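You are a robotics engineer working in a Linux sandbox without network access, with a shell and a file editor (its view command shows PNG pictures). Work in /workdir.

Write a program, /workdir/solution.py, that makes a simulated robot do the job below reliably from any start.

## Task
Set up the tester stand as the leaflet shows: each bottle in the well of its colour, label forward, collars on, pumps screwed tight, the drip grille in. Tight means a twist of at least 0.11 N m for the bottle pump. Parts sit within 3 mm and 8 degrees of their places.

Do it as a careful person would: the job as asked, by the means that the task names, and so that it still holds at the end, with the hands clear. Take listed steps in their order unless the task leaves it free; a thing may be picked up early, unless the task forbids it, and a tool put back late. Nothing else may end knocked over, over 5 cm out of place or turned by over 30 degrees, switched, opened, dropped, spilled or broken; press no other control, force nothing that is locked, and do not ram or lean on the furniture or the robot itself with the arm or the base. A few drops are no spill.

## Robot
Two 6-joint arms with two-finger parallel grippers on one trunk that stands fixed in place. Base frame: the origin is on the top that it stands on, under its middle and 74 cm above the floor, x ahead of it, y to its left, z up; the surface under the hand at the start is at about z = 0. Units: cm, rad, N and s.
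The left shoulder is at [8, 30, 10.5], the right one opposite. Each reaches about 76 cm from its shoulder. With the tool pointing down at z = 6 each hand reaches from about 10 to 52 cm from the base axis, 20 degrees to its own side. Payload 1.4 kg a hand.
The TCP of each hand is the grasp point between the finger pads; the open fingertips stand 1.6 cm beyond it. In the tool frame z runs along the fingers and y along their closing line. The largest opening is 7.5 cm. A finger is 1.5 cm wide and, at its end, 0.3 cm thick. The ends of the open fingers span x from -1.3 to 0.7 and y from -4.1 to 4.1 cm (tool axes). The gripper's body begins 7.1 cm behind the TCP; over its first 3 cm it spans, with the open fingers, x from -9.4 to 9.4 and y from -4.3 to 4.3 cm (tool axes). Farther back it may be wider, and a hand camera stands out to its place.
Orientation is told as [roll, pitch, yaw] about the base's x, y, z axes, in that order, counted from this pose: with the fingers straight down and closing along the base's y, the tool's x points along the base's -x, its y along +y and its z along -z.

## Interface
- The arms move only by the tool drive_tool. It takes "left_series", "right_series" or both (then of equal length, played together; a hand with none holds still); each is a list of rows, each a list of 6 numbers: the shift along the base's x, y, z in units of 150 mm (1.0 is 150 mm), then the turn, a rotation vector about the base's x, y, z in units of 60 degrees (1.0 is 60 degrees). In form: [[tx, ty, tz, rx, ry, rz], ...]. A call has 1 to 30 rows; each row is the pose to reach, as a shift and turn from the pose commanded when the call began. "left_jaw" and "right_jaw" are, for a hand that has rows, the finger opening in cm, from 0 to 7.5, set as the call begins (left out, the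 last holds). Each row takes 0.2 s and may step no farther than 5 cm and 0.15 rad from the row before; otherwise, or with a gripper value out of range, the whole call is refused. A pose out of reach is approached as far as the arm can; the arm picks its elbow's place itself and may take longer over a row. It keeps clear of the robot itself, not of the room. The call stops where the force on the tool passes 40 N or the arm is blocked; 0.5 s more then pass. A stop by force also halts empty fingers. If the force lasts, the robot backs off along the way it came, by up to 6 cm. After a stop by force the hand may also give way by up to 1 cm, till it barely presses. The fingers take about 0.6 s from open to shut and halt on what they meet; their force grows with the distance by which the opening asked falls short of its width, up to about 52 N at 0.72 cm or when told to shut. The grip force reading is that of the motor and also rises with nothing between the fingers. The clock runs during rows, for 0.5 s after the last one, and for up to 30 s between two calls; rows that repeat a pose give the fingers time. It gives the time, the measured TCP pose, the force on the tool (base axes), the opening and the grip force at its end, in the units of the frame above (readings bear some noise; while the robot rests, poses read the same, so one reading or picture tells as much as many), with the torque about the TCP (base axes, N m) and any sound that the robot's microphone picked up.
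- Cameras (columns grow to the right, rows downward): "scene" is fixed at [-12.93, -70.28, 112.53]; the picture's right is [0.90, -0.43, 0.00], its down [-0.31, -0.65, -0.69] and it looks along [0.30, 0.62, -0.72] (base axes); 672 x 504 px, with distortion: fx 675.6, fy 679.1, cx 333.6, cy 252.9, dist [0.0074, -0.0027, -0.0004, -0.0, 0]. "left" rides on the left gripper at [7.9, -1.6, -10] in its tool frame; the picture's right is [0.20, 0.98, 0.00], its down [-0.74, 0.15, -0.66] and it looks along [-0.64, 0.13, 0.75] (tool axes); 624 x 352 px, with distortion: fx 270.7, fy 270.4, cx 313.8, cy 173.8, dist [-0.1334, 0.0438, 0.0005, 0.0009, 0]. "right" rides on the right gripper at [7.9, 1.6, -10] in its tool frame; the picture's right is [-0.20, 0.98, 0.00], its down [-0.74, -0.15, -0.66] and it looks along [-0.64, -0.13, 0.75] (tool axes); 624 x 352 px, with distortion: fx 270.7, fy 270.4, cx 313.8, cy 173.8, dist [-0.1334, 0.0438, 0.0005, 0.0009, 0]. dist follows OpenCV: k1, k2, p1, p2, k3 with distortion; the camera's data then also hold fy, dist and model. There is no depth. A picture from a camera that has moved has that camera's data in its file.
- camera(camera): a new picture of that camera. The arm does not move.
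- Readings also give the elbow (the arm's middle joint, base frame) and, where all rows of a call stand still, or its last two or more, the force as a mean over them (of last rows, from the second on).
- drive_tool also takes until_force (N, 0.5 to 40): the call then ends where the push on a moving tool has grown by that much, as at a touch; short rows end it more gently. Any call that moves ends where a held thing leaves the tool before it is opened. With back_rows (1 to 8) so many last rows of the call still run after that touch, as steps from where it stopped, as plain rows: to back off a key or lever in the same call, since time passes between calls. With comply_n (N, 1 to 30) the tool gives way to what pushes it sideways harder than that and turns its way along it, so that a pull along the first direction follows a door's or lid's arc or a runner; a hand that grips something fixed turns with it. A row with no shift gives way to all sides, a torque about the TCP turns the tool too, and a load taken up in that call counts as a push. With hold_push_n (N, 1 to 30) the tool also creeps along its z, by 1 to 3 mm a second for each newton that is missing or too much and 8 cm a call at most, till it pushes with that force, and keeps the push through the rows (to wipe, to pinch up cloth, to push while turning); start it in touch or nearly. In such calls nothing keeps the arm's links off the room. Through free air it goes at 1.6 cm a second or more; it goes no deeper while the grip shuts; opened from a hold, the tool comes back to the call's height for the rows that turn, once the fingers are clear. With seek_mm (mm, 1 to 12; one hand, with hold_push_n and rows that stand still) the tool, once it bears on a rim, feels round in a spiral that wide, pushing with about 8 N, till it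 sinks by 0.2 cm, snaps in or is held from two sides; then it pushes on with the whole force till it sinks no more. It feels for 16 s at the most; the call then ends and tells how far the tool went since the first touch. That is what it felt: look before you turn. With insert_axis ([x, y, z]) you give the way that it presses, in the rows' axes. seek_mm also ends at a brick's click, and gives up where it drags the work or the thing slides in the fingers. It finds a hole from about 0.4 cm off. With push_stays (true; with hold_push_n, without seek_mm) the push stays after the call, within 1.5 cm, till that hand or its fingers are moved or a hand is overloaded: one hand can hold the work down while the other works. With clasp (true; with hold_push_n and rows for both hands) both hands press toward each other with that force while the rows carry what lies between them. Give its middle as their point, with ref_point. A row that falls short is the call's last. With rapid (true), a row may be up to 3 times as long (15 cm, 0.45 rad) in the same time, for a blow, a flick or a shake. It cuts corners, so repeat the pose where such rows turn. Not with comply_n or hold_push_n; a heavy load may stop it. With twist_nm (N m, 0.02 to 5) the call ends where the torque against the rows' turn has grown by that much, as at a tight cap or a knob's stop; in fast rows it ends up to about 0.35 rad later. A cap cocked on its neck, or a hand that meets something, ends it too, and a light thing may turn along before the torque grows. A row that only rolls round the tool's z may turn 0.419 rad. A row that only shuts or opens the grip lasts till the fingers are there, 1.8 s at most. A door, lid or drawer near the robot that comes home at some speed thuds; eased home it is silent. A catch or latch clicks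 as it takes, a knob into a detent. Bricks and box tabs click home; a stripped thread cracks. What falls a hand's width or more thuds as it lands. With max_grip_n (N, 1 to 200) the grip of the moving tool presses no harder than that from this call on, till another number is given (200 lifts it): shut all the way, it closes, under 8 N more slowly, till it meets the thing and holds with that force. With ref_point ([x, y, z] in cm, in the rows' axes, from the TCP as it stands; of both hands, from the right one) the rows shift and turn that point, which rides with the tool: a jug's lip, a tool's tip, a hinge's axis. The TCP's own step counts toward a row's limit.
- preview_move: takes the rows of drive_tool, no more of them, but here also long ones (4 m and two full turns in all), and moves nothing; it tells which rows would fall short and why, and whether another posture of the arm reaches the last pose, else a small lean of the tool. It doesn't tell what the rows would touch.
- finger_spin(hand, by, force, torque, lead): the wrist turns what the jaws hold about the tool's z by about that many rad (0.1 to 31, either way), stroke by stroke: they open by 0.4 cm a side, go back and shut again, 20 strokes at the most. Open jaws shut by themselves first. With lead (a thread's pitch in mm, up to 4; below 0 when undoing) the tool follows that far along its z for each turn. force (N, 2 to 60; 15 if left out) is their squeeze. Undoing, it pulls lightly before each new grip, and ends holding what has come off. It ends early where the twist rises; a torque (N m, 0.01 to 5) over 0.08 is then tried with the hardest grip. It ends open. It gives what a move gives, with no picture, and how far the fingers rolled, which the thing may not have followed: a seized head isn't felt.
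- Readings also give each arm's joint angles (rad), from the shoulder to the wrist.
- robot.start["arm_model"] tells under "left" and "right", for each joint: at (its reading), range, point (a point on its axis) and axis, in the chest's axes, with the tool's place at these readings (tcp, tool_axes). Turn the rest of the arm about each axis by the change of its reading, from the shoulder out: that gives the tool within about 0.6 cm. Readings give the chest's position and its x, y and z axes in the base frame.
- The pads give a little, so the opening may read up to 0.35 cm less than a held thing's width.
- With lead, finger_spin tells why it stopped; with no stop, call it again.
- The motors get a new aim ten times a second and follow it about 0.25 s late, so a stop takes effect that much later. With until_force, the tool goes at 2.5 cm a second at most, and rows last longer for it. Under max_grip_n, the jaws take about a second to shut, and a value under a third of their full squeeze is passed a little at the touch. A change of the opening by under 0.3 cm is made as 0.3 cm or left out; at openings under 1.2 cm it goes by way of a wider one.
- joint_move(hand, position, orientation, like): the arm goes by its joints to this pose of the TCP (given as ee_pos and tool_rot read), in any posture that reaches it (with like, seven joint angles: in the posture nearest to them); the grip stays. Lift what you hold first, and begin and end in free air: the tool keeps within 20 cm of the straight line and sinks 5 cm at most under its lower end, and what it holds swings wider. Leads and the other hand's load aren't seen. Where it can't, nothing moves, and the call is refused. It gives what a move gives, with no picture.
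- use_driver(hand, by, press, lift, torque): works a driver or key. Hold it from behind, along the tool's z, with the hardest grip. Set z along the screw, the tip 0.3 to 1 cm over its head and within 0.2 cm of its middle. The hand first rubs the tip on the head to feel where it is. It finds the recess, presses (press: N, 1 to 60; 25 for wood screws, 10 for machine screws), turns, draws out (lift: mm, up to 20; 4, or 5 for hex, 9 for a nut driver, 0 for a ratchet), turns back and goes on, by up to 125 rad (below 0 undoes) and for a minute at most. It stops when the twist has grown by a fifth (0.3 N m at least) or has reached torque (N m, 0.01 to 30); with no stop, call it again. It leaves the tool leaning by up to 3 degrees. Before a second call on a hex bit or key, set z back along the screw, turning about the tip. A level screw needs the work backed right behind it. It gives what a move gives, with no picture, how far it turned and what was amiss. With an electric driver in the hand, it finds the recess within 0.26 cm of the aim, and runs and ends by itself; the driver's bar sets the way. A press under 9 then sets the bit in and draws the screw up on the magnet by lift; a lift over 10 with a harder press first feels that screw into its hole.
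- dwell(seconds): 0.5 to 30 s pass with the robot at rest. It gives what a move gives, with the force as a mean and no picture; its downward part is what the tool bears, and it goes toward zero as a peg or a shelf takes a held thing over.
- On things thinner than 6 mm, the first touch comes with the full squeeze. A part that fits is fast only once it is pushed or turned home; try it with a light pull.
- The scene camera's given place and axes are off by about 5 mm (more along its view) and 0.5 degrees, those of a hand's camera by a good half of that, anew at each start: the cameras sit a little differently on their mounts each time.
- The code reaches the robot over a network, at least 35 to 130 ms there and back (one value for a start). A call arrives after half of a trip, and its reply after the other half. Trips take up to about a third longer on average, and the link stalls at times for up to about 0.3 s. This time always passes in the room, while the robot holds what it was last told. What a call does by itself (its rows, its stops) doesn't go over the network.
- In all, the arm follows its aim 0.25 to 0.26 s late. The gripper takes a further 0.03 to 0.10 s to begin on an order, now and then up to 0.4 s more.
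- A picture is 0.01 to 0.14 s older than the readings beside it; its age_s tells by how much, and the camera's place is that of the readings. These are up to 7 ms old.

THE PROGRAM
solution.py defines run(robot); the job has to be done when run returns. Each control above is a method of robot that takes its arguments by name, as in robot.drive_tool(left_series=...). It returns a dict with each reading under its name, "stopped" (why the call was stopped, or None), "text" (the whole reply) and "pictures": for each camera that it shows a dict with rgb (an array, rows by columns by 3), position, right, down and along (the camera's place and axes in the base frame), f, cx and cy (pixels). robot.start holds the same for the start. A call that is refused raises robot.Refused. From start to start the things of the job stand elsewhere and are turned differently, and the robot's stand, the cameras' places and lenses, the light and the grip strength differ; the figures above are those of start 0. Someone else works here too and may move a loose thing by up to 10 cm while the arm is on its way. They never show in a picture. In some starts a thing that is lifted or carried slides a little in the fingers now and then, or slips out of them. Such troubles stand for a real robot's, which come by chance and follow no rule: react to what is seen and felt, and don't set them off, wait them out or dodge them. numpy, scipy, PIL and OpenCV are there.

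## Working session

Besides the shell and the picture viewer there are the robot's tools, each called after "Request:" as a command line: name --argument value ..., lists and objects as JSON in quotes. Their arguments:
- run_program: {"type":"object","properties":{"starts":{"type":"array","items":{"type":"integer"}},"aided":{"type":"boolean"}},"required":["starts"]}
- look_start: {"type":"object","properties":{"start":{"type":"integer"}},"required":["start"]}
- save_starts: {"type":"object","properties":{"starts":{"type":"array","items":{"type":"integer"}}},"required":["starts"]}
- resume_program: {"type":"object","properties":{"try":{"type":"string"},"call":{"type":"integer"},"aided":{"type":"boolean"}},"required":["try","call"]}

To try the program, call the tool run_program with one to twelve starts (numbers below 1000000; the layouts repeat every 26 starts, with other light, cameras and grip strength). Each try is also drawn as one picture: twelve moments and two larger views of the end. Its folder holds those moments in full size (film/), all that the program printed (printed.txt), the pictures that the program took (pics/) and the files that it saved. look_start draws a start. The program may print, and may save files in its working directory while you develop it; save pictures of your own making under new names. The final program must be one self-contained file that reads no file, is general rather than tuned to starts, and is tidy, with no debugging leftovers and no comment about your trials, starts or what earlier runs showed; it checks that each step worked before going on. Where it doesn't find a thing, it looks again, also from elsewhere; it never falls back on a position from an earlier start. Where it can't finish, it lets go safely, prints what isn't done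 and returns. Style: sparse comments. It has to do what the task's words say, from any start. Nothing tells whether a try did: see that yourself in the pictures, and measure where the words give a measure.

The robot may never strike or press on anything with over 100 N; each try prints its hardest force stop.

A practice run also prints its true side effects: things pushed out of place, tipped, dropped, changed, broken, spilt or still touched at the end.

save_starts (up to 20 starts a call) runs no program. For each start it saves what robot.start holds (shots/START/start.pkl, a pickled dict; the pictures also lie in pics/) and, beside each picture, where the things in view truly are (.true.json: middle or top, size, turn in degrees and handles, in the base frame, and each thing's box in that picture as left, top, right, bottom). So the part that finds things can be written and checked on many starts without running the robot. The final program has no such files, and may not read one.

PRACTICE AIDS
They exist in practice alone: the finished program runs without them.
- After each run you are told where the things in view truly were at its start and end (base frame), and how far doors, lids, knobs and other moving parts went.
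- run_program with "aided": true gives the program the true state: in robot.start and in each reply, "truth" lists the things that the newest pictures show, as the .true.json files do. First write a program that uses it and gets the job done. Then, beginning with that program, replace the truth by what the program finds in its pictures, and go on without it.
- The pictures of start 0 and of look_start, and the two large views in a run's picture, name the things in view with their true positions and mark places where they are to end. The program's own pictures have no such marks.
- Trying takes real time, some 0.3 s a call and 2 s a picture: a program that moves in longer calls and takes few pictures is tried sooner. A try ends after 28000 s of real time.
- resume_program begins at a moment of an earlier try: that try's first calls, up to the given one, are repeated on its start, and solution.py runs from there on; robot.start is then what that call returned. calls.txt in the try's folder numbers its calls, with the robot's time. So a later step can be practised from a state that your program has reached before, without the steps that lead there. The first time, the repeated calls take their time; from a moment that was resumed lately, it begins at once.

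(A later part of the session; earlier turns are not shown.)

Request:
run_program --starts '[0,3,5,8,10,12,13,15,16,17,18,19]' --aided true

```text
start 0: the program ran to its end; ended at 1029 s after 644 calls; force stops 0; side effects: none; picture: runs/020_start0/film.png
truly, at the start (base frame, cm): blue tester bottle middle [31.9, 49.2, 5.7], turned -8.0 degrees; tester collar middle [45.2, 25.1, 0.5], turned 11.0 degrees; orange tester bottle middle [25.4, 53.0, 5.7], turned -94.0 degrees; tester collar middle [46.0, 32.1, 0.5], turned 158.0 degrees; green tester bottle middle [10.7, 65.5, 5.7], turned 29.0 degrees; tester collar middle [14.0, -8.3, 0.5], turned -33.0 degrees; pink tester bottle middle [5.7, 54.3, 5.7], turned 173.0 degrees; tester collar middle [16.8, 14.9, 0.5], turned -101.0 degrees; drip grille middle [21.0, 33.1, 0.7], turned -101.0 degrees; bottle pump middle [47.2, 2.2, 1.5], turned -116.0 degrees; bottle pump middle [41.1, 27.7, 3.8], turned -64.0 degrees; bottle pump middle [17.3, 3.7, 1.5], turned -88.0 degrees; bottle pump middle [28.6, 1.4, 1.5], turned -119.0 degrees; leaflet middle [64.8, 18.8, 13.3], turned -91.0 degrees
truly, at the end (base frame, cm): blue tester bottle middle [36.5, 35.3, 6.5], turned -92.0 degrees; tester collar middle [36.5, 18.9, 10.3], turned 173.0 degrees; orange tester bottle middle [36.5, 27.1, 6.5], turned -92.0 degrees; tester collar middle [36.5, 35.3, 10.3], turned 95.0 degrees; green tester bottle middle [36.5, 18.9, 6.5], turned -92.0 degrees; tester collar middle [36.6, 27.1, 10.3], turned 41.0 degrees; pink tester bottle middle [36.5, 10.7, 6.5], turned -92.0 degrees; tester collar middle [36.5, 10.7, 10.3], turned -174.0 degrees; drip grille middle [30.2, 23.0, 3.3], turned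 -90.0 degrees; bottle pump middle [36.7, 27.8, 9.3], turned 167.0 degrees; bottle pump middle [36.5, 34.6, 9.3], turned 2.0 degrees; bottle pump middle [36.8, 11.4, 9.3], turned 154.0 degrees; bottle pump middle [36.5, 19.6, 9.3], turned 177.0 degrees; detangler middle [17.5, -70.5, 4.0], turned -80.0 degrees; gift tray middle [31.5, -75.0, 1.8], turned -90.0 degrees; bath foam middle [9.5, -75.5, 4.0], turned -85.0 degrees
The tester stand is set up. troubles 4 crash 0 t 1029 wall 1131 cpu 96

start 3: the program ran to its end; ended at 2298 s after 1192 calls; force stops 0; side effects: none; picture: runs/020_start3/film.png
truly, at the start (base frame, cm): blue tester bottle middle [12.8, 16.7, 5.7], turned -115.0 degrees; tester collar middle [9.2, 9.6, 0.5], turned -22.0 degrees; orange tester bottle middle [32.2, 12.6, 5.7], turned 130.0 degrees; tester collar middle [50.8, -4.5, 0.5], turned 164.0 degrees; green tester bottle middle [8.4, -4.2, 5.7], turned -100.0 degrees; tester collar middle [54.7, -15.8, 0.5], turned 23.0 degrees; pink tester bottle middle [24.2, 23.5, 5.7], turned 126.0 degrees; tester collar middle [35.6, -24.3, 0.5], turned 151.0 degrees; drip grille middle [-13.0, 18.4, 0.7], turned -31.0 degrees; bottle pump middle [33.4, -35.4, 1.5], turned -131.0 degrees; bottle pump middle [42.0, 9.5, 1.3], turned 27.0 degrees; bottle pump middle [35.5, -26.3, 2.6], turned -122.0 degrees; bottle pump middle [40.9, 7.3, 1.9], turned -172.0 degrees; leaflet middle [49.7, 19.0, 13.3], turned -49.0 degrees; sealed cotton pads carton middle [14.8, 60.1, 4.5], turned -44.0 degrees
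truly, at the end (base frame, cm): blue tester bottle middle [22.1, 8.3, 6.5], turned -47.0 degrees; tester collar middle [22.1, 8.3, 10.3], turned 34.0 degrees; orange tester bottle middle [27.9, 2.5, 6.5], turned -45.0 degrees; tester collar middle [33.7, -3.2, 10.3], turned 151.0 degrees; green tester bottle middle [33.6, -3.3, 6.5], turned -47.0 degrees; tester collar middle [39.5, -9.0, 10.3], turned 50.0 degrees; pink tester bottle middle [39.5, -9.1, 6.5], turned -47.0 degrees; tester collar middle [28.0, 2.5, 10.3], turned 159.0 degrees; drip grille middle [26.4, -4.8, 3.3], turned -45.0 degrees; bottle pump middle [33.1, -2.8, 9.3], turned -128.0 degrees; bottle pump middle [39.0, -8.5, 9.3], turned -137.0 degrees; bottle pump middle [22.6, 8.9, 9.3], turned 135.0 degrees; bottle pump middle [39.9, 0.3, 5.7], turned -86.0 degrees; sealed cotton pads carton middle [14.8, 60.1, 4.5], turned -44.0 degrees
Not done: 1 pump(s) not in place troubles 38 crash 0 t 2298 wall 2069 cpu 333

start 5: the program ran to its end; ended at 984 s after 486 calls; force stops 0; side effects: none; picture: runs/020_start5/film.png
truly, at the start (base frame, cm): blue tester bottle middle [53.8, 48.6, 5.7], turned 70.0 degrees; tester collar middle [22.7, 7.7, 0.5], turned -66.0 degrees; orange tester bottle middle [49.0, 38.0, 5.7], turned 66.0 degrees; tester collar middle [16.4, 13.4, 0.5], turned 84.0 degrees; green tester bottle middle [33.1, 37.5, 5.7], turned 111.0 degrees; tester collar middle [48.5, -1.4, 0.5], turned -86.0 degrees; pink tester bottle middle [47.9, 8.9, 5.7], turned 145.0 degrees; tester collar middle [12.2, 3.3, 0.5], turned 73.0 degrees; drip grille middle [16.2, 47.1, 0.7], turned -98.0 degrees; bottle pump middle [36.1, -2.5, 4.3], turned 23.0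 degrees; bottle pump middle [19.2, -16.5, 1.5], turned 97.0 degrees; bottle pump middle [49.1, 30.0, 1.6], turned 4.0 degrees; bottle pump middle [16.5, -8.4, 1.5], turned -123.0 degrees; leaflet middle [64.8, 1.3, 13.3], turned -86.0 degrees
truly, at the end (base frame, cm): blue tester bottle middle [36.4, 25.3, 6.5], turned -90.0 degrees; tester collar middle [22.7, 7.6, 0.5], turned -66.0 degrees; orange tester bottle middle [36.6, 17.1, 6.5], turned -90.0 degrees; tester collar middle [16.4, 13.4, 0.5], turned 84.0 degrees; green tester bottle middle [36.5, 8.9, 6.5], turned -91.0 degrees; tester collar middle [48.5, -1.4, 0.5], turned -86.0 degrees; pink tester bottle middle [21.1, -17.0, 1.8], turned 49.0 degrees; tester collar middle [12.2, 3.3, 0.5], turned 73.0 degrees; drip grille middle [30.3, 13.0, 3.3], turned 90.0 degrees; bottle pump middle [45.5, -23.6, 1.5], turned 137.0 degrees; bottle pump middle [24.1, -21.3, 1.6], turned 78.0 degrees; bottle pump middle [49.1, 30.0, 1.6], turned 4.0 degrees; bottle pump middle [12.7, -7.7, 1.5], turned 156.0 degrees; detangler middle [17.5, -80.5, 4.0], turned -80.0 degrees; gift tray middle [31.5, -85.0, 1.8], turned -90.0 degrees; bath foam middle [9.5, -85.5, 4.0], turned -85.0 degrees
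Not done: 4 pump(s) not in place troubles 17 crash 0 t 983 wall 1116 cpu 190

start 8: the program ran to its end; ended at 4189 s after 2404 calls; force stops 1, the hardest at 44 N; side effects: none; picture: runs/020_start8/film.png
truly, at the start (base frame, cm): blue tester bottle middle [57.7, 30.9, 5.7], turned -41.0 degrees; tester collar middle [25.1, 0.7, 0.5], turned 82.0 degrees; orange tester bottle middle [20.0, 26.4, 5.7], turned -81.0 degrees; tester collar middle [22.0, -28.8, 0.5], turned -166.0 degrees; green tester bottle middle [46.9, 6.0, 5.7], turned -121.0 degrees; tester collar middle [12.2, 6.2, 0.5], turned -158.0 degrees; pink tester bottle middle [18.2, 19.1, 5.7], turned -147.0 degrees; tester collar middle [12.1, -4.5, 0.5], turned 46.0 degrees; drip grille middle [35.3, 32.2, 0.7], turned -76.0 degrees; bottle pump middle [15.3, -14.6, 1.5], turned 111.0 degrees; bottle pump middle [27.4, -23.4, 1.5], turned -14.0 degrees; bottle pump middle [43.3, -39.3, 1.5], turned -122.0 degrees; bottle pump middle [31.6, -27.9, 1.5], turned 100.0 degrees; sealed cotton pads carton middle [68.0, 47.0, 4.5], turned -89.0 degrees; leaflet middle [63.0, -3.1, 13.3], turned -84.0 degrees
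truly, at the end (base frame, cm): blue tester bottle middle [36.4, 5.3, 6.5], turned -90.0 degrees; tester collar middle [36.4, -11.1, 10.3], turned 158.0 degrees; orange tester bottle middle [36.5, -2.9, 6.5], turned -90.0 degrees; tester collar middle [36.4, -3.0, 10.3], turned -54.0 degrees; green tester bottle middle [36.4, -11.1, 6.5], turned -90.0 degrees; tester collar middle [36.4, 5.3, 10.3], turned 175.0 degrees; pink tester bottle middle [36.5, -19.2, 6.5], turned -89.0 degrees; tester collar middle [36.4, -19.3, 10.3], turned -59.0 degrees; drip grille middle [30.2, -7.1, 3.3], turned -90.0 degrees; bottle pump middle [36.5, -2.2, 9.3], turned 176.0 degrees; bottle pump middle [27.6, -23.4, 1.5], turned -14.0 degrees; bottle pump middle [43.3, -39.3, 1.5], turned -122.0 degrees; bottle pump middle [31.6, -27.9, 1.5], turned 100.0 degrees
Not done: 1 pump(s) not tight troubles 24 crash 0 t 4188 wall 3462 cpu 266

start 10: the program ran to its end; ended at 1392 s after 825 calls; force stops 1, the hardest at 40 N; side effects: none; picture: runs/020_start10/film.png
truly, at the start (base frame, cm): blue tester bottle middle [50.1, 31.3, 5.7], turned -146.0 degrees; tester collar middle [30.4, 47.3, 0.5], turned -12.0 degrees; orange tester bottle middle [50.9, 52.4, 5.7], turned 79.0 degrees; tester collar middle [13.7, 10.7, 0.5], turned 0.0 degrees; green tester bottle middle [30.2, 34.5, 5.7], turned -65.0 degrees; tester collar middle [43.6, -5.9, 0.5], turned -47.0 degrees; pink tester bottle middle [43.0, 0.9, 5.7], turned 81.0 degrees; tester collar middle [41.1, -12.3, 0.5], turned -89.0 degrees; drip grille middle [17.6, 39.2, 0.7], turned 79.0 degrees; bottle pump middle [15.8, -20.4, 1.5], turned -10.0 degrees; bottle pump middle [36.2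, -21.5, 1.5], turned -14.0 degrees; bottle pump middle [22.2, -7.6, 1.6], turned 12.0 degrees; bottle pump middle [31.3, -12.5, 1.5], turned 73.0 degrees; leaflet middle [59.1, -5.5, 13.3], turned -94.0 degrees; sealed cotton pads carton middle [63.0, 62.0, 4.5], turned -89.0 degrees
truly, at the end (base frame, cm): blue tester bottle middle [31.5, 20.3, 6.5], turned -92.0 degrees; tester collar middle [31.5, 4.0, 10.3], turned -177.0 degrees; orange tester bottle middle [31.5, 12.1, 6.5], turned -92.0 degrees; tester collar middle [31.6, 12.2, 10.3], turned -17.0 degrees; green tester bottle middle [31.5, 3.9, 6.5], turned -91.0 degrees; tester collar middle [31.6, 20.3, 10.3], turned 27.0 degrees; pink tester bottle middle [31.5, -4.3, 6.5], turned -92.0 degrees; tester collar middle [31.4, -4.3, 10.3], turned -24.0 degrees; drip grille middle [25.1, 8.0, 3.3], turned -90.0 degrees; bottle pump middle [32.1, -3.9, 9.3], turned 126.0 degrees; bottle pump middle [31.6, 21.0, 9.3], turned 172.0 degrees; bottle pump middle [31.4, 12.8, 9.3], turned -171.0 degrees; bottle pump middle [32.0, 4.4, 9.3], turned 135.0 degrees; detangler middle [12.5, -85.5, 4.0], turned -80.0 degrees; sealed cotton pads carton middle [63.0, 62.0, 4.5], turned -89.0 degrees
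The tester stand is set up. troubles 14 crash 0 t 1392 wall 1493 cpu 162

start 12: the program ran to its end; ended at 657 s after 386 calls; force stops 1, the hardest at 40 N; side effects: none; picture: runs/020_start12/film.png
truly, at the start (base frame, cm): blue tester bottle middle [26.3, 9.1, 5.7], turned 9.0 degrees; tester collar middle [46.7, -5.6, 0.5], turned -132.0 degrees; orange tester bottle middle [34.1, 16.1, 5.7], turned -2.0 degrees; green tester bottle middle [43.9, 13.7, 5.7], turned -153.0 degrees; tester collar middle [12.8, -52.6, 0.5], turned -56.0 degrees; pink tester bottle middle [14.5, 0.1, 5.7], turned 177.0 degrees; tester collar middle [12.8, -23.3, 0.5], turned 149.0 degrees; drip grille middle [28.8, 36.7, 0.7], turned 64.0 degrees; bottle pump middle [46.9, -28.5, 1.5], turned 163.0 degrees; bottle pump middle [37.5, -32.5, 1.9], turned 101.0 degrees; bottle pump middle [23.0, -27.1, 1.5], turned 153.0 degrees; bottle pump middle [44.6, -36.3, 1.6], turned -138.0 degrees; leaflet middle [65.9, -22.5, 13.3], turned -89.0 degrees; sealed cotton pads carton middle [68.0, 42.0, 4.5], turned -89.0 degrees
truly, at the end (base frame, cm): blue tester bottle middle [36.5, 0.4, 6.5], turned -90.0 degrees; tester collar middle [36.4, -16.1, 10.3], turned 151.0 degrees; orange tester bottle middle [36.5, -7.9, 6.5], turned -90.0 degrees; tester collar middle [36.4, -24.3, 10.3], turned -44.0 degrees; green tester bottle middle [36.4, -16.1, 6.5], turned -90.0 degrees; tester collar middle [36.5, -7.8, 10.3], turned 113.0 degrees; pink tester bottle middle [36.5, -24.3, 6.5], turned -89.0 degrees; tester collar middle [10.9, -24.1, 0.5], turned 160.0 degrees; drip grille middle [30.2, -11.9, 3.3], turned -90.0 degrees; bottle pump middle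 [46.9, -28.5, 1.5], turned 163.0 degrees; bottle pump middle [37.5, -32.5, 1.9], turned 101.0 degrees; bottle pump middle [22.1, -27.9, 1.6], turned 148.0 degrees; bottle pump middle [44.6, -36.3, 1.6], turned -138.0 degrees
Not done: 4 pump(s) not in place troubles 27 crash 0 t 657 wall 868 cpu 137

start 13: the program ran to its end; ended at 1454 s after 809 calls; force stops 0; side effects: none; picture: runs/020_start13/film.png
truly, at the start (base frame, cm): blue tester bottle middle [15.1, 18.5, 5.7], turned -103.0 degrees; tester collar middle [12.4, 8.6, 0.5], turned 168.0 degrees; orange tester bottle middle [27.2, -5.0, 5.7], turned 94.0 degrees; tester collar middle [41.2, 7.1, 0.5], turned -138.0 degrees; green tester bottle middle [20.9, -0.3, 5.7], turned 174.0 degrees; tester collar middle [46.4, -5.1, 0.5], turned -24.0 degrees; pink tester bottle middle [34.8, 17.0, 5.7], turned -167.0 degrees; tester collar middle [32.4, -34.7, 0.5], turned 123.0 degrees; drip grille middle [15.3, -23.6, 0.7], turned 133.0 degrees; bottle pump middle [37.7, -39.4, 1.5], turned 65.0 degrees; bottle pump middle [54.4, 1.1, 2.2], turned -139.0 degrees; bottle pump middle [46.9, -30.7, 1.5], turned 25.0 degrees; sealed cotton pads carton middle [29.0, 46.0, 4.5], turned -44.0 degrees; leaflet middle [64.0, 5.3, 13.3], turned -49.0 degrees
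truly, at the end (base frame, cm): blue tester bottle middle [36.2, -5.8, 6.5], turned -47.0 degrees; tester collar middle [36.2, -5.8, 10.3], turned 95.0 degrees; orange tester bottle middle [41.9, -11.6, 6.5], turned -45.0 degrees; tester collar middle [47.8, -17.4, 10.3], turned 147.0 degrees; green tester bottle middle [47.8, -17.4, 6.5], turned -47.0 degrees; tester collar middle [53.7, -23.1, 10.3], turned -13.0 degrees; pink tester bottle middle [53.7, -23.2, 6.5], turned -45.0 degrees; tester collar middle [41.8, -11.6, 10.3], turned 121.0 degrees; drip grille middle [40.4, -18.9, 3.3], turned -45.0 degrees; bottle pump middle [36.5, -5.1, 9.3], turned 157.0 degrees; bottle pump middle [48.3, -16.8, 9.3], turned 139.0 degrees; bottle pump middle [75.0, -49.7, 1.5], turned -96.0 degrees; bottle pump middle [53.3, -22.6, 9.3], turned -155.0 degrees; sealed cotton pads carton middle [29.0, 46.0, 4.5], turned -44.0 degrees
Not done: 1 pump(s) not in place troubles 32 crash 0 t 1454 wall 1509 cpu 231

start 15: the program ran to its end; ended at 2269 s after 1018 calls; force stops 0; side effects: none; picture: runs/020_start15/film.png
truly, at the start (base frame, cm): blue tester bottle middle [55.1, 0.2, 5.7], turned -8.0 degrees; tester collar middle [28.3, 3.0, 0.5], turned 94.0 degrees; orange tester bottle middle [36.2, 8.6, 5.7], turned -50.0 degrees; tester collar middle [45.6, -36.6, 0.5], turned -95.0 degrees; green tester bottle middle [44.7, 21.1, 5.7], turned 137.0 degrees; tester collar middle [47.2, -16.7, 0.5], turned -84.0 degrees; pink tester bottle middle [13.0, 4.5, 5.7], turned -72.0 degrees; tester collar middle [10.2, -3.3, 0.5], turned 156.0 degrees; drip grille middle [20.5, 12.9, 0.7], turned -84.0 degrees; bottle pump middle [20.4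, -44.8, 1.5], turned -11.0 degrees; bottle pump middle [17.3, -27.4, 1.5], turned -28.0 degrees; bottle pump middle [13.1, -40.4, 1.5], turned 5.0 degrees; bottle pump middle [46.1, -23.8, 1.5], turned -32.0 degrees; leaflet middle [62.6, -26.8, 13.3], turned -86.0 degrees; sealed cotton pads carton middle [68.0, 37.0, 4.5], turned -89.0 degrees
truly, at the end (base frame, cm): blue tester bottle middle [55.1, 0.2, 5.7], turned -8.0 degrees; tester collar middle [28.3, 3.0, 0.5], turned 94.0 degrees; orange tester bottle middle [36.2, 8.6, 5.7], turned -50.0 degrees; tester collar middle [45.6, -36.6, 0.5], turned -95.0 degrees; green tester bottle middle [44.7, 21.1, 5.7], turned 137.0 degrees; tester collar middle [47.2, -16.7, 0.5], turned -84.0 degrees; pink tester bottle middle [13.0, 4.5, 5.7], turned -72.0 degrees; tester collar middle [10.2, -3.3, 0.5], turned 156.0 degrees; drip grille middle [25.6, 9.3, 1.8], turned -93.0 degrees; bottle pump middle [20.4, -44.8, 1.5], turned -11.0 degrees; bottle pump middle [17.3, -27.4, 1.5], turned -28.0 degrees; bottle pump middle [13.1, -40.4, 1.5], turned 5.0 degrees; bottle pump middle [46.1, -23.8, 1.5], turned -32.0 degrees; small mirror middle [45.5, 77.8, 4.7], turned -110.0 degrees
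Not done: 4 pump(s) not in place troubles 24 crash 0 t 2269 wall 1892 cpu 333

start 16: the program ran to its end; ended at 2034 s after 966 calls; force stops 0; side effects: none; picture: runs/020_start16/film.png
truly, at the start (base frame, cm): blue tester bottle middle [79.2, 40.0, 5.7], turned 15.0 degrees; tester collar middle [22.4, 30.5, 0.5], turned -27.0 degrees; orange tester bottle middle [79.0, 13.6, 5.7], turned -177.0 degrees; tester collar middle [31.8, 28.5, 0.5], turned 99.0 degrees; green tester bottle middle [70.9, 23.3, 5.7], turned 112.0 degrees; tester collar middle [57.2, 8.5, 0.5], turned -157.0 degrees; pink tester bottle middle [62.5, 32.7, 5.7], turned -3.0 degrees; tester collar middle [46.1, 6.1, 0.5], turned -154.0 degrees; drip grille middle [46.7, 52.6, 0.7], turned 43.0 degrees; bottle pump middle [31.4, 27.1, 1.5], turned 59.0 degrees; bottle pump middle [55.4, 8.3, 1.9], turned -46.0 degrees; bottle pump middle [5.2, 11.3, 1.5], turned 92.0 degrees; bottle pump middle [29.0, -1.6, 1.5], turned 9.0 degrees; leaflet middle [53.0, -16.0, 13.3], turned -138.0 degrees
truly, at the end (base frame, cm): blue tester bottle middle [50.8, 20.5, 6.5], turned -134.0 degrees; orange tester bottle middle [79.0, 13.6, 5.7], turned -177.0 degrees; tester collar middle [31.8, 28.5, 0.5], turned 99.0 degrees; green tester bottle middle [39.1, 8.8, 6.5], turned -135.0 degrees; tester collar middle [57.2, 8.5, 0.5], turned -157.0 degrees; pink tester bottle middle [33.4, 3.0, 6.5], turned -135.0 degrees; tester collar middle [46.1, 6.1, 0.5], turned -154.0 degrees; drip grille middle [37.6, 16.1, 3.3], turned 45.0 degrees; bottle pump middle [31.4, 27.1, 1.5], turned 59.0 degrees; bottle pump middle [55.4, 8.3, 1.9], turned -46.0 degrees; bottle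 pump middle [29.0, -1.6, 1.5], turned 9.0 degrees; gift tray middle [-30.8, -54.1, 1.8], turned -135.0 degrees
Not done: 4 pump(s) not in place troubles 26 crash 0 t 2033 wall 1719 cpu 252

start 17: the program ran to its end; ended at 1057 s after 676 calls; force stops 0; side effects: none; picture: runs/020_start17/film.png
truly, at the start (base frame, cm): blue tester bottle middle [47.5, 3.2, 5.7], turned 152.0 degrees; tester collar middle [43.6, -26.8, 0.5], turned -59.0 degrees; orange tester bottle middle [36.9, -2.3, 5.7], turned -136.0 degrees; tester collar middle [46.1, -35.2, 0.5], turned 109.0 degrees; green tester bottle middle [31.3, 10.3, 5.7], turned 39.0 degrees; tester collar middle [46.5, -41.2, 0.5], turned 18.0 degrees; pink tester bottle middle [12.5, -13.7, 5.7], turned 4.0 degrees; tester collar middle [6.9, -62.6, 0.5], turned 143.0 degrees; drip grille middle [21.0, 4.9, 0.7], turned -87.0 degrees; bottle pump middle [20.6, -37.0, 1.5], turned 142.0 degrees; bottle pump middle [23.5, -46.3, 1.5], turned 162.0 degrees; bottle pump middle [39.9, -51.2, 1.5], turned -133.0 degrees; bottle pump middle [20.9, -62.4, 1.5], turned -43.0 degrees; leaflet middle [62.8, -25.8, 13.3], turned -90.0 degrees; sealed cotton pads carton middle [68.0, 27.0, 4.5], turned -89.0 degrees; sealed tint gloves carton middle [68.0, 55.0, 4.5], turned -82.0 degrees
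truly, at the end (base frame, cm): blue tester bottle middle [36.5, -14.7, 6.5], turned -92.0 degrees; tester collar middle [36.5, -22.9, 10.3], turned -162.0 degrees; orange tester bottle middle [36.5, -22.9, 6.5], turned -90.0 degrees; tester collar middle [36.5, -14.7, 10.3], turned -106.0 degrees; green tester bottle middle [36.5, -31.1, 6.5], turned -92.0 degrees; tester collar middle [36.5, -39.3, 10.3], turned 31.0 degrees; pink tester bottle middle [36.5, -39.3, 6.5], turned -92.0 degrees; tester collar middle [36.5, -31.0, 10.3], turned -145.0 degrees; drip grille middle [30.2, -27.0, 3.3], turned -90.0 degrees; bottle pump middle [36.5, -38.6, 9.3], turned -178.0 degrees; bottle pump middle [37.0, -22.4, 9.3], turned 136.0 degrees; bottle pump middle [37.1, -30.6, 9.3], turned 131.0 degrees; bottle pump middle [36.8, -14.0, 9.3], turned 157.0 degrees
The tester stand is set up. troubles 2 crash 0 t 1056 wall 1183 cpu 103

start 18: the program ran to its end; ended at 1008 s after 589 calls; force stops 0; side effects: none; picture: runs/020_start18/film.png
truly, at the start (base frame, cm): blue tester bottle middle [49.0, 32.6, 5.7], turned -17.0 degrees; tester collar middle [19.8, 27.5, 0.5], turned -150.0 degrees; orange tester bottle middle [46.8, 62.6, 5.7], turned 145.0 degrees; tester collar middle [21.8, 42.5, 0.5], turned 40.0 degrees; green tester bottle middle [47.2, 44.9, 5.7], turned 48.0 degrees; tester collar middle [39.1, 1.1, 0.5], turned 53.0 degrees; pink tester bottle middle [32.2, 63.8, 5.7], turned 115.0 degrees; tester collar middle [50.8, -3.9, 0.5], turned -154.0 degrees; drip grille middle [16.2, 58.4, 0.7], turned 140.0 degrees; bottle pump middle [22.3, 14.2, 1.5], turned 153.0 degrees; bottle pump middle [50.0, 14.2, 1.6],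 turned -4.0 degrees; bottle pump middle [19.5, -21.1, 1.5], turned 173.0 degrees; bottle pump middle [47.5, -3.5, 1.5], turned -8.0 degrees
truly, at the end (base frame, cm): blue tester bottle middle [36.5, 35.3, 6.5], turned -92.0 degrees; tester collar middle [36.6, 27.2, 10.3], turned 178.0 degrees; orange tester bottle middle [36.5, 27.1, 6.5], turned -92.0 degrees; tester collar middle [36.5, 10.8, 10.3], turned -127.0 degrees; green tester bottle middle [36.5, 18.9, 6.5], turned -92.0 degrees; tester collar middle [36.4, 35.3, 10.3], turned 169.0 degrees; pink tester bottle middle [36.5, 10.7, 6.5], turned -92.0 degrees; tester collar middle [36.5, 19.0, 10.3], turned -82.0 degrees; drip grille middle [30.2, 23.0, 3.3], turned -90.0 degrees; bottle pump middle [36.6, 19.6, 9.3], turned 172.0 degrees; bottle pump middle [36.2, 34.6, 9.3], turned -27.0 degrees; bottle pump middle [36.3, 27.8, 9.3], turned -166.0 degrees; bottle pump middle [36.6, 11.4, 9.3], turned 171.0 degrees; detangler middle [17.5, -70.5, 4.0], turned -80.0 degrees; gift tray middle [31.5, -75.0, 1.8], turned -90.0 degrees; bath foam middle [9.5, -75.5, 4.0], turned -85.0 degrees
The tester stand is set up. troubles 1 crash 0 t 1008 wall 1098 cpu 93

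start 19: the program ran to its end; ended at 1562 s after 1059 calls; force stops 0; side effects: none; picture: runs/020_start19/film.png
truly, at the start (base frame, cm): blue tester bottle middle [60.7, 24.9, 5.7], turned -84.0 degrees; tester collar middle [45.2, 17.6, 0.5], turned 62.0 degrees; orange tester bottle middle [14.2, 21.0, 5.7], turned -169.0 degrees; tester collar middle [46.6, 0.3, 0.5], turned 73.0 degrees; tester collar middle [42.0, -28.8, 0.5], turned -134.0 degrees; pink tester bottle middle [46.0, 25.0, 5.7], turned 141.0 degrees; drip grille middle [21.7, 20.4, 0.7], turned 86.0 degrees; bottle pump middle [23.7, -11.2, 1.5], turned -169.0 degrees; bottle pump middle [19.9, -18.6, 1.5], turned 135.0 degrees; bottle pump middle [16.2, -36.5, 1.5], turned 72.0 degrees; bottle pump middle [46.4, -30.5, 1.5], turned 1.0 degrees; leaflet middle [64.5, -7.0, 13.3], turned -88.0 degrees; sealed cotton pads carton middle [68.0, 47.0, 4.5], turned -89.0 degrees
truly, at the end (base frame, cm): orange tester bottle middle [36.5, -2.9, 6.5], turned -92.0 degrees; tester collar middle [36.5, -2.9, 10.3], turned 65.0 degrees; green tester bottle middle [36.5, -11.1, 6.5], turned -92.0 degrees; tester collar middle [36.6, -11.1, 10.3], turned -75.0 degrees; pink tester bottle middle [36.5, -19.3, 6.5], turned -92.0 degrees; tester collar middle [36.5, -19.3, 10.3], turned -42.0 degrees; drip grille middle [30.1, -7.1, 3.3], turned -90.0 degrees; bottle pump middle [36.5, -10.4, 9.3], turned 178.0 degrees; bottle pump middle [36.8, -2.2, 9.3], turned 158.0 degrees; bottle pump middle [37.1, -18.9, 9.3], turned 127.0 degrees; bottle pump middle [36.6, 6.0, 9.3], turned 171.0 degrees
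The tester stand is set up. troubles 3 crash 0 t 1562 wall 1607 cpu 142
```

```bash
cd /workdir/dev; cat tb.py; python tb.py '020_*' | cut -c1-170
```

```text
import sys,re,glob,itertools
for run in sys.argv[1:]:
  for f in sorted(glob.glob('/workdir/runs/%s/out.txt'%run)):
    T=[(l.split()[0],re.sub(r'^the ','',l.split('TROUBLE')[1].strip())[:60]) for l in open(f) if 'TROUBLE' in l]
    print(f.split('/')[-2],'; '.join('%s%s %s'%(g[0][0],'-'+g[-1][0][1:]+'x%d'%len(g) if len(g)>1 else '',k) for k,g in ((k,list(g)) for k,g in itertools.groupby(T,key=lambda t:t[1]))))
020_start0 #193 collar can't be taken as planned; #534-534x2 no pump can be taken; #536 pump lies otherwise than it seemed
020_start10 #112 left arm was stopped: stopped in row 5 (left hand): the held; #125 pink bottle is not seen where it was; #211 left fingers were stopped; #222 blue bottle
020_start12 #104-106x2 orange bottle has slid in the fingers; #197 right arm was stopped: stopped in row 6 (right hand): the he; #299-307x2 collar is not seen where it wa
020_start13 #125-144x2 no grille can be taken; #146 pump is not seen where it was; #162-172x2 no grille can be taken; #257 green bottle is not seen where it was; #546-808
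020_start15 #51 right arm was stopped: stopped in row 5 (right hand): the he; #96-1017x23 no grille can be taken
020_start16 #118-120x2 grille has slid in the fingers; #337-965x24 no bottle can be taken
020_start17 #283 collar can't be taken as planned; #579 no pump can be taken
020_start18 #171 orange bottle has slid in the fingers
020_start19 #708 pump doesn't run down its thread; #943 no pump can be taken; #965 pump is not seen where it was
020_start3 #76 right arm finds no free way; #161 left arm was stopped: stopped in row 6 (left hand): the held; #238-240x3 no bottle can be taken; #269 right hand doesn't 
020_start5 #106 green bottle has slid in the fingers; #162 no bottle can be taken; #209 pink bottle has slid in the fingers; #210 left arm was stopped: stopped in row 5 (
020_start8 #496 pump doesn't run down its thread; #573 right arm can't reach so far; #651-735x2 pump doesn't run down its thread; #815 right arm can't reach so far; #930-
```

```bash
cd /workdir/dev; python tb.py '020_start12' '020_start13' '020_start3' '020_start5' '020_start8' 020_start10; head -40 ../runs/020_start15/out.txt | cut -c1-200; cat v.py
```

```text
020_start12 #104-106x2 orange bottle has slid in the fingers; #197 right arm was stopped: stopped in row 6 (right hand): the he; #299-307x2 collar is not seen where it was; #317-347x4 left hand doesn't get to the collar; #361 right fingers were stopped; #363 collar is not seen where it was; #369-377x12 no collar can be taken; #380 collar can't be taken as planned; #380-384x3 no collar can be taken
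020_start13 #125-144x2 no grille can be taken; #146 pump is not seen where it was; #162-172x2 no grille can be taken; #257 green bottle is not seen where it was; #546-808x26 no pump can be taken
020_start3 #76 right arm finds no free way; #161 left arm was stopped: stopped in row 6 (left hand): the held; #238-240x3 no bottle can be taken; #269 right hand doesn't get to the blue bottle; #392-394x3 no collar can be taken; #500 pump is not seen where it was; #504 pump lies otherwise than it seemed; #551 right arm finds no free way; #717-717x2 no pump can be taken; #837 pump is not seen where it was; #857 no pump can be taken; #859-866x2 pump is not seen where it was; #904-913x2 no pump can be taken; #915 pump is not seen where it was; #935-948x4 no pump can be taken; #950 pump is not seen where it was; #968-968x2 no pump can be taken; #970 pump is not seen where it was; #1010-1041x2 no pump can be taken; #1043 pump is not seen where it was; #1085-1191x6 no pump can be taken
020_start5 #106 green bottle has slid in the fingers; #162 no bottle can be taken; #209 pink bottle has slid in the fingers; #210 left arm was stopped: stopped in row 5 (left hand): the held; #245 right arm was stopped: stopped in row 5 (right hand): the he; #270-465x12 no bottle can be taken
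020_start8 #496 pump doesn't run down its thread; #573 right arm can't reach so far; #651-735x2 pump doesn't run down its thread; #815 right arm can't reach so far; #930-1547x8 pump doesn't run down its thread; #1631 right arm can't reach so far; #1719 pump doesn't run down its thread; #1797 right arm can't reach so far; #1891-2315x6 pump doesn't run down its thread; #2402 right fingers were stopped; #2403 right arm was stopped: stopped in row 7 (right hand): the fo
020_start10 #112 left arm was stopped: stopped in row 5 (left hand): the held; #125 pink bottle is not seen where it was; #211 left fingers were stopped; #222 blue bottle has slid in the fingers; #379 no pump can be taken; #599 left arm was stopped: stopped in row 30 (left hand): the hel; #678-681x2 no pump can be taken; #684 pump can't be taken as planned; #691-697x2 pump is not seen where it was; #723 right arm can't reach so far; #725 pump is not seen where it was; #777 right arm finds no free way
#41 work 98.8 []
#41 PICK grille right cost 6.4 lean 16 open 6.0 FINAL [21. 13.  0.] t 99
#50   held w 3.53 q 0.72 (0.22 -0.00 0.08|-0.2 -0.5 -0.4)
#50 PUT grille right cost 1.2 lean 16 open 5.9 FINAL t 114
the right arm was stopped: stopped in row 5 (right hand): the held thing left the tool; the commanded pose is now the measured one
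#51 TROUBLE the right arm was stopped: stopped in row 5 (right hand): the held thing left the tool; the commanded pose is  
#51   doubt grille [29.  4.  0.]
#72   doubt green bottle [46. 22. -0.]
#92   SEAT grille None (0.00 0.00 0.00|0.0 0.0 0.0)
#94   SEAT grille None (0.00 0.00 0.00|0.0 0.0 0.0)
#96   SEAT grille None (0.00 0.00 0.00|0.0 0.0 0.0)
#96   doubt grille [ 31. -17.   3.]
no grille can be taken
#96 TROUBLE no grille can be taken 
#132   SEAT grille None (0.00 0.00 0.00|0.0 0.0 0.0)
#134   SEAT grille None (0.00 0.00 0.00|0.0 0.0 0.0)
#137   SEAT grille None (0.00 0.00 0.00|0.0 0.0 0.0)
#137   doubt grille [ 31. -17.   3.]
no grille can be taken
#137 TROUBLE no grille can be taken 
#175   SEAT grille None (0.00 0.00 0.00|0.0 0.0 0.0)
#177   SEAT grille None (0.00 0.00 0.00|0.0 0.0 0.0)
#180   SEAT grille None (0.00 0.00 0.00|0.0 0.0 0.0)
#180   doubt grille [ 31. -17.   3.]
no grille can be taken
#180 TROUBLE no grille can be taken 
#217   SEAT grille None (0.00 0.00 0.00|0.0 0.0 0.0)
#219   SEAT grille None (0.00 0.00 0.00|0.0 0.0 0.0)
#221   SEAT grille None (0.00 0.00 0.00|0.0 0.0 0.0)
#221   doubt grille [ 31. -17.   3.]
no grille can be taken
#221 TROUBLE no grille can be taken 
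#259   SEAT grille None (0.00 0.00 0.00|0.0 0.0 0.0)
#261   SEAT grille None (0.00 0.00 0.00|0.0 0.0 0.0)
#263   SEAT grille None (0.00 0.00 0.00|0.0 0.0 0.0)
#263   doubt grille [ 31. -17.   3.]
no grille can be taken
#263 TROUBLE no grille can be taken 
#301   SEAT grille None (0.00 0.00 0.00|0.0 0.0 0.0)
#303   SEAT grille None (0.00 0.00 0.00|0.0 0.0 0.0)
from lib import *
import sys
def runlog(run):
    d=glob.glob('/workdir/runs/%s'%run)[0]; L=pickle.load(open(d+'/log.pkl','rb')); cams=[c[0] for c in L['calls'] if c[1]=='camera']
    for l in L['pics']: l['k']=cams.index(l['n']); l['total']=len(cams)
    return d,L
def getpic(d,l):
    F=sorted((f for f in glob.glob(d+'/pics/*_*.png')),key=lambda f:int(f.split('/')[-1].split('_')[0])); f=F[len(F)-l['total']+l['k']:]
    p=Picture(loadpic(f[0][:-4]),l['cam']); p.pose=l['pose']; p.tool=l['tool']; p.q=l['q']; p.width=l['width']; p.hidden=np.unpackbits(l['hidden']).reshape(p.hidden.shape).astype(np.float32); return p
def things(l):
    L=[]
    for k,c,T,sure,seated,m in l['things']:
        t=globals()[k](T,c); t.sure,t.seated,t.merit=sure,seated,m; L.append(t)
    return L
def show(d,l,k=1.0):
    p=getpic(d,l); im=(255*np.clip(p.rgb*.62,0,1)**.8).astype(np.uint8); im[p.hidden>.5,2]=np.minimum(im[p.hidden>.5,2],230)+25; im=cv2.resize(im,None,fx=k,fy=k,interpolation=cv2.INTER_CUBIC)
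    for t in things(l):
        if hasattr(t,'draw') and (p.project(t.centre)>-300).all():
            try: overlay(p,t.draw,t.pose,im,k,(-.5+.5/k,)*2,(255,0,0) if t.sure else (0,255,255))
            except Exception as e: pass
    if p.camera!='scene': im=im[::-1,::-1].copy()
    cv2.putText(im,'%d %s'%(l['n'],'S' if l['stand'] else ''),(3,14),0,.5,(255,255,0)); return im
if __name__=='__main__':
    d,L=runlog(sys.argv[1]); k=float(sys.argv[2]); N=[int(x) for x in sys.argv[3:]]
    save(tile([show(d,min(L['pics'],key=lambda l:abs(l['n']-n)),k) for n in N],max(1,int(2.6/k))))
```

View /workdir/runs/020_start15/film.png

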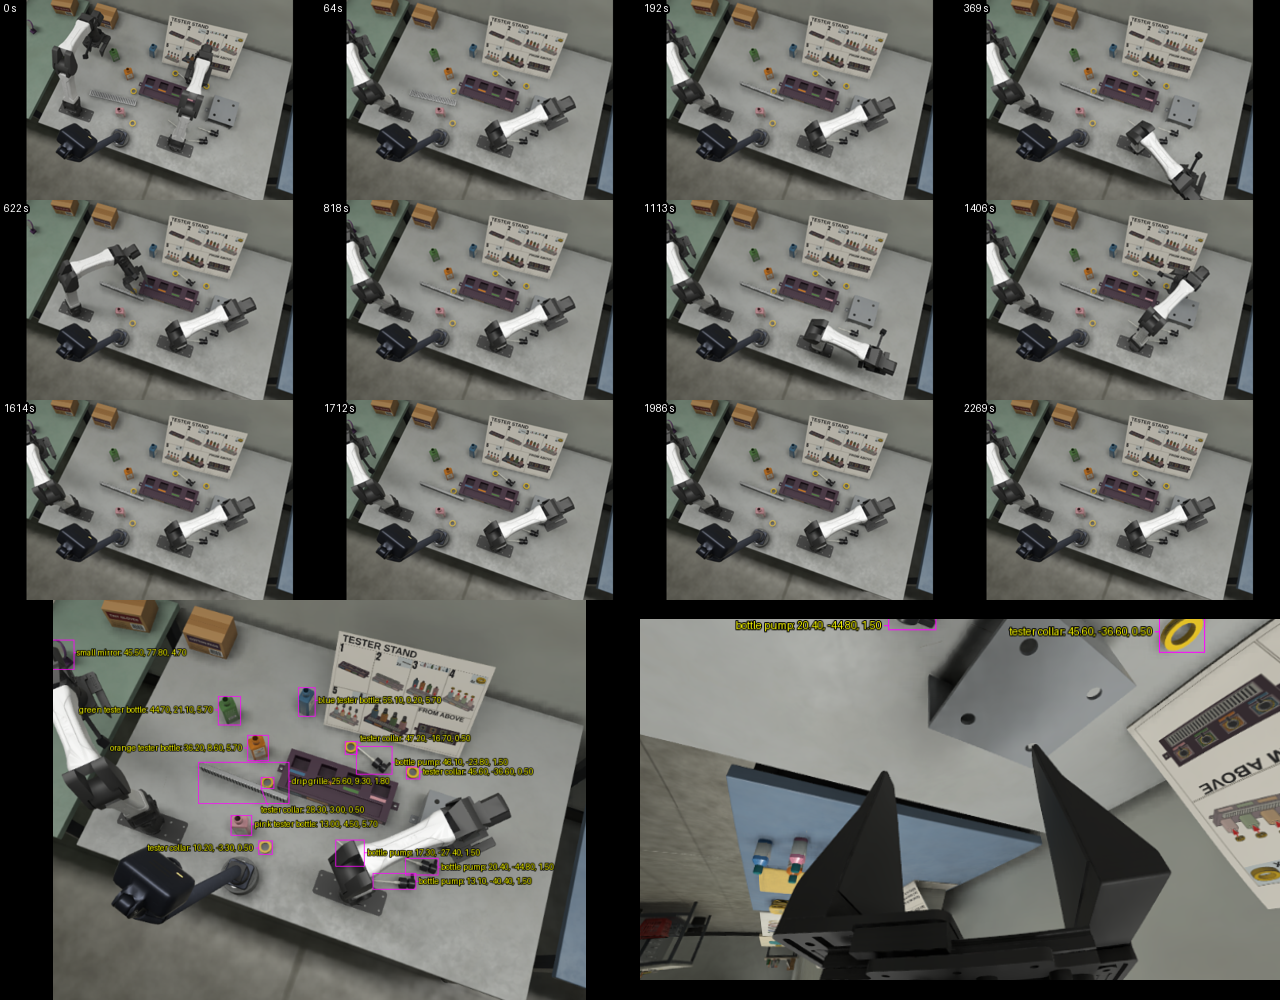

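```bash
cd /workdir/dev; awk '/PICK pump/{f=1} f' ../runs/020_start8/out.txt | cut -c1-150 | head -64
```

```text
#337 PICK pump left cost 8.0 lean -78 open 5.4 FINAL [ 17. -14.   2.] t 504
#350   held w 2.99 q 0.72 (0.04 -0.01 0.15|0.3 -0.5 -0.6)
#350 PUT pump left cost 0.7 lean -78 open 5.4 FINAL t 528
#354   hover (0.10 -0.04 0.20|0.2 0.3 0.0)  err (-0.24 0.09 0.02|0.0 -0.0 -0.0)
#357   sink 4.8 True (-0.06 0.11 4.75|-0.0 0.1 -0.2) [0.0, -0.6, 0.7]
#369   hover (0.09 -0.12 -0.07|-0.2 0.0 -0.0) S err (-0.08 -0.21 0.30|0.2 0.2 -0.0)
#370   sink -0.2 True (0.05 0.04 0.18|-0.3 0.4 -0.0) [-1.1, 1.4, 3.7]
#373   SEAT pump True (-0.02 -0.03 0.11|4.3 -2.6 -7.0)
#385   turn r -713 0.15 False wound 148 seen 54 TRUE [36.9, -3.5, 9.8] yaw 34.0 tilt 0
#393   turn r -564 0.15 False wound 93 seen 109 TRUE [35.8, -2.7, 9.7] yaw -103.0 tilt 0
#399   turn r -620 0.15 False wound 92 seen 110 TRUE [35.7, -2.8, 9.7] yaw -101.0 tilt 0
#401   turn r -621 0.15 False wound -56 seen -102 TRUE [35.7, -2.8, 9.7] yaw -101.0 tilt 0
#407   turn r -769 0.15 False wound -15 seen -143 TRUE [36.1, -2.4, 9.7] yaw -146.0 tilt 0
#414   turn r -727 0.15 False wound 134 seen 68 TRUE [37.1, -3.2, 9.5] yaw 64.0 tilt 0
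#421   turn r -579 0.15 False wound 189 seen 13 TRUE [36.6, -3.6, 9.5] yaw 9.0 tilt 0
#428   turn r -524 0.15 False wound 337 seen -135 TRUE [36.0, -2.4, 9.4] yaw -141.0 tilt 0
#438   turn r -375 0.15 True wound 385 seen 177 TRUE [36.5, -2.1, 9.3] yaw 179.0 tilt 0
#448   turn r -328 0.15 True wound 390 seen 172 TRUE [36.6, -2.2, 9.3] yaw 176.0 tilt 0
#456   turn r -323 0.15 True wound 410 seen 152 TRUE [36.5, -2.2, 9.3] yaw 174.0 tilt 0
#464   turn r -303 0.15 True wound 414 seen 148 TRUE [36.5, -2.2, 9.3] yaw 175.0 tilt 0
#470   turn r 414 0.3 False wound 396 seen 166 TRUE [36.6, -2.1, 9.3] yaw 174.0 tilt 0
#477   turn r 396 0.3 False wound 303 seen -102 TRUE [35.8, -2.8, 9.4] yaw -104.0 tilt 0
#486   turn r 303 0.3 False wound 155 seen 47 TRUE [37.0, -3.4, 9.5] yaw 46.0 tilt 0
#495   turn r 155 0.3 False wound 5 seen -163 TRUE [36.3, -2.2, 9.6] yaw -164.0 tilt 0
the pump doesn't run down its thread
#496 TROUBLE the pump doesn't run down its thread 
#505   turn r -708 0.15 False wound 153 seen 49 TRUE [37.0, -3.5, 9.5] yaw 41.0 tilt 0
#512   turn r -560 0.15 False wound 302 seen -100 TRUE [35.8, -2.7, 9.4] yaw -109.0 tilt 0
#519   turn r -411 0.15 False wound 349 seen -147 TRUE [36.2, -2.2, 9.3] yaw -152.0 tilt 0
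#526   turn r -364 0.15 True wound 383 seen 179 TRUE [36.6, -2.2, 9.3] yaw 178.0 tilt 0
#534   turn r -330 0.15 True wound 388 seen 174 TRUE [36.5, -2.2, 9.3] yaw 175.0 tilt 0
#541   turn r -324 0.15 True wound 392 seen 170 TRUE [36.6, -2.1, 9.3] yaw 176.0 tilt 0
#550   turn r -321 0.15 True wound 397 seen 164 TRUE [36.6, -2.2, 9.3] yaw 176.0 tilt 0
#556   turn r 397 0.3 False wound 304 seen -102 TRUE [35.8, -2.8, 9.4] yaw -105.0 tilt 0
#564   turn r 304 0.3 False wound 156 seen 45 TRUE [37.0, -3.4, 9.5] yaw 44.0 tilt 0
#573   turn r 156 0.3 False wound 7 seen -165 TRUE [36.3, -2.2, 9.6] yaw -166.0 tilt 0
the right arm can't reach so far
#573 TROUBLE the right arm can't reach so far 
#580   turn r -706 0.15 False wound 155 seen 47 TRUE [37.0, -3.4, 9.5] yaw 45.0 tilt 0
#588   turn r -558 0.15 False wound 307 seen -105 TRUE [35.8, -2.7, 9.4] yaw -108.0 tilt 0
#595   turn r -406 0.15 False wound 346 seen -144 TRUE [36.1, -2.3, 9.4] yaw -147.0 tilt 0
#602   turn r -367 0.15 True wound 385 seen 177 TRUE [36.6, -2.2, 9.3] yaw 177.0 tilt 0
#611   turn r -328 0.15 True wound 390 seen 172 TRUE [36.6, -2.2, 9.3] yaw 177.0 tilt 0
#619   turn r -322 0.15 True wound 397 seen 165 TRUE [36.6, -2.2, 9.3] yaw 175.0 tilt 0
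#627   turn r -316 0.15 True wound 400 seen 162 TRUE [36.6, -2.2, 9.3] yaw 174.0 tilt 0
#634   turn r 400 0.3 False wound 302 seen -100 TRUE [35.8, -2.8, 9.4] yaw -99.0 tilt 0
#643   turn r 302 0.3 False wound 151 seen 51 TRUE [37.1, -3.4, 9.5] yaw 51.0 tilt 0
#650   turn r 151 0.3 False wound 1 seen -159 TRUE [36.4, -2.2, 9.6] yaw -168.0 tilt 0
the pump doesn't run down its thread
#651 TROUBLE the pump doesn't run down its thread 
#661   turn r -711 0.15 False wound 150 seen 52 TRUE [37.0, -3.4, 9.5] yaw 42.0 tilt 0
#668   turn r -563 0.15 False wound 300 seen -98 TRUE [35.8, -2.7, 9.4] yaw -109.0 tilt 0
#675   turn r -413 0.15 False wound 348 seen -146 TRUE [36.2, -2.2, 9.3] yaw -155.0 tilt 0
#682   turn r -365 0.15 True wound 380 seen -179 TRUE [36.6, -2.2, 9.3] yaw 178.0 tilt 0
#690   turn r -332 0.15 True wound 387 seen 175 TRUE [36.6, -2.2, 9.3] yaw 176.0 tilt 0
#699   turn r -326 0.15 True wound 393 seen 169 TRUE [36.5, -2.2, 9.3] yaw 176.0 tilt 0
#709   turn r -320 0.15 True wound 395 seen 167 TRUE [36.6, -2.2, 9.3] yaw 174.0 tilt 0
#717   turn r 395 0.3 False wound 305 seen -103 TRUE [35.8, -2.8, 9.4] yaw -105.0 tilt 0
#726   turn r 305 0.3 False wound 157 seen 45 TRUE [37.0, -3.4, 9.5] yaw 45.0 tilt 0
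#734   turn r 157 0.3 False wound 7 seen -165 TRUE [36.3, -2.2, 9.6] yaw -165.0 tilt 0
the pump doesn't run down its thread
#735 TROUBLE the pump doesn't run down its thread 
#744   turn r -706 0.15 False wound 145 seen 57 TRUE [37.1, -3.3, 9.5] yaw 55.0 tilt 0
#752   turn r -567 0.15 False wound 189 seen 13 TRUE [36.6, -3.6, 9.5] yaw 10.0 tilt 0
```

```bash
cd /workdir/dev; python v.py 020_start8 1.2 385 393 399 401; grep -n "def spout_turn" -A32 p5.py; grep -h "turn .* True" ../runs/0{18,19,20}_*/out.txt | grep -v "9\.3\]" | grep -v " 0.3 True" | head -20
```

```text
227:def spout_turn(picture, place, others):
228-    """By how much the spout points otherwise than thought, going by where it stands out black from the head."""
229-    edges, turns = Edges(picture, inv(picture.pose) @ place), np.arange(-90, 90) * 2 * DEG
230-    uv = edges.pixels(carry(hinge(2, turns), grid(np.linspace(1.5, 2.8, 6), [-0.3, 0, 0.3], [3.45, 4.0]))).reshape(-1, 2)
231-    mask = picture.hidden.copy()
232-    picture.hide(carry(place, np.r_[Pump.HEAD, Pump.CAP]), 2, mask)
233-    for other in others:
234-        picture.hide(carry(other.pose, np.r_[Pump.SPOUT, Pump.HEAD, Pump.CAP]), 3, mask)
235-    scores = ((sample(picture.mask("black"), uv) - 0.5) * (sample(mask, uv, 1.0) < 0.01)).reshape(len(turns), -1).mean(1)
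236-    near = np.abs(turns) < 0.35
237-    if scores[near].max() < -0.05 or (scores[near].max() < 0.5 * scores.max() and scores[len(turns) // 2] < -0.1):
238-        near = np.abs(wrap(turns - turns[scores.argmax()])) < 0.35
239-    weights = np.maximum(scores - 0.6 * scores[near].max(), 0) * near
240-    return float(np.angle(weights @ np.exp(1j * turns))) if scores[near].max() > 0.2 or not near[len(turns) // 2] else 0.0
```

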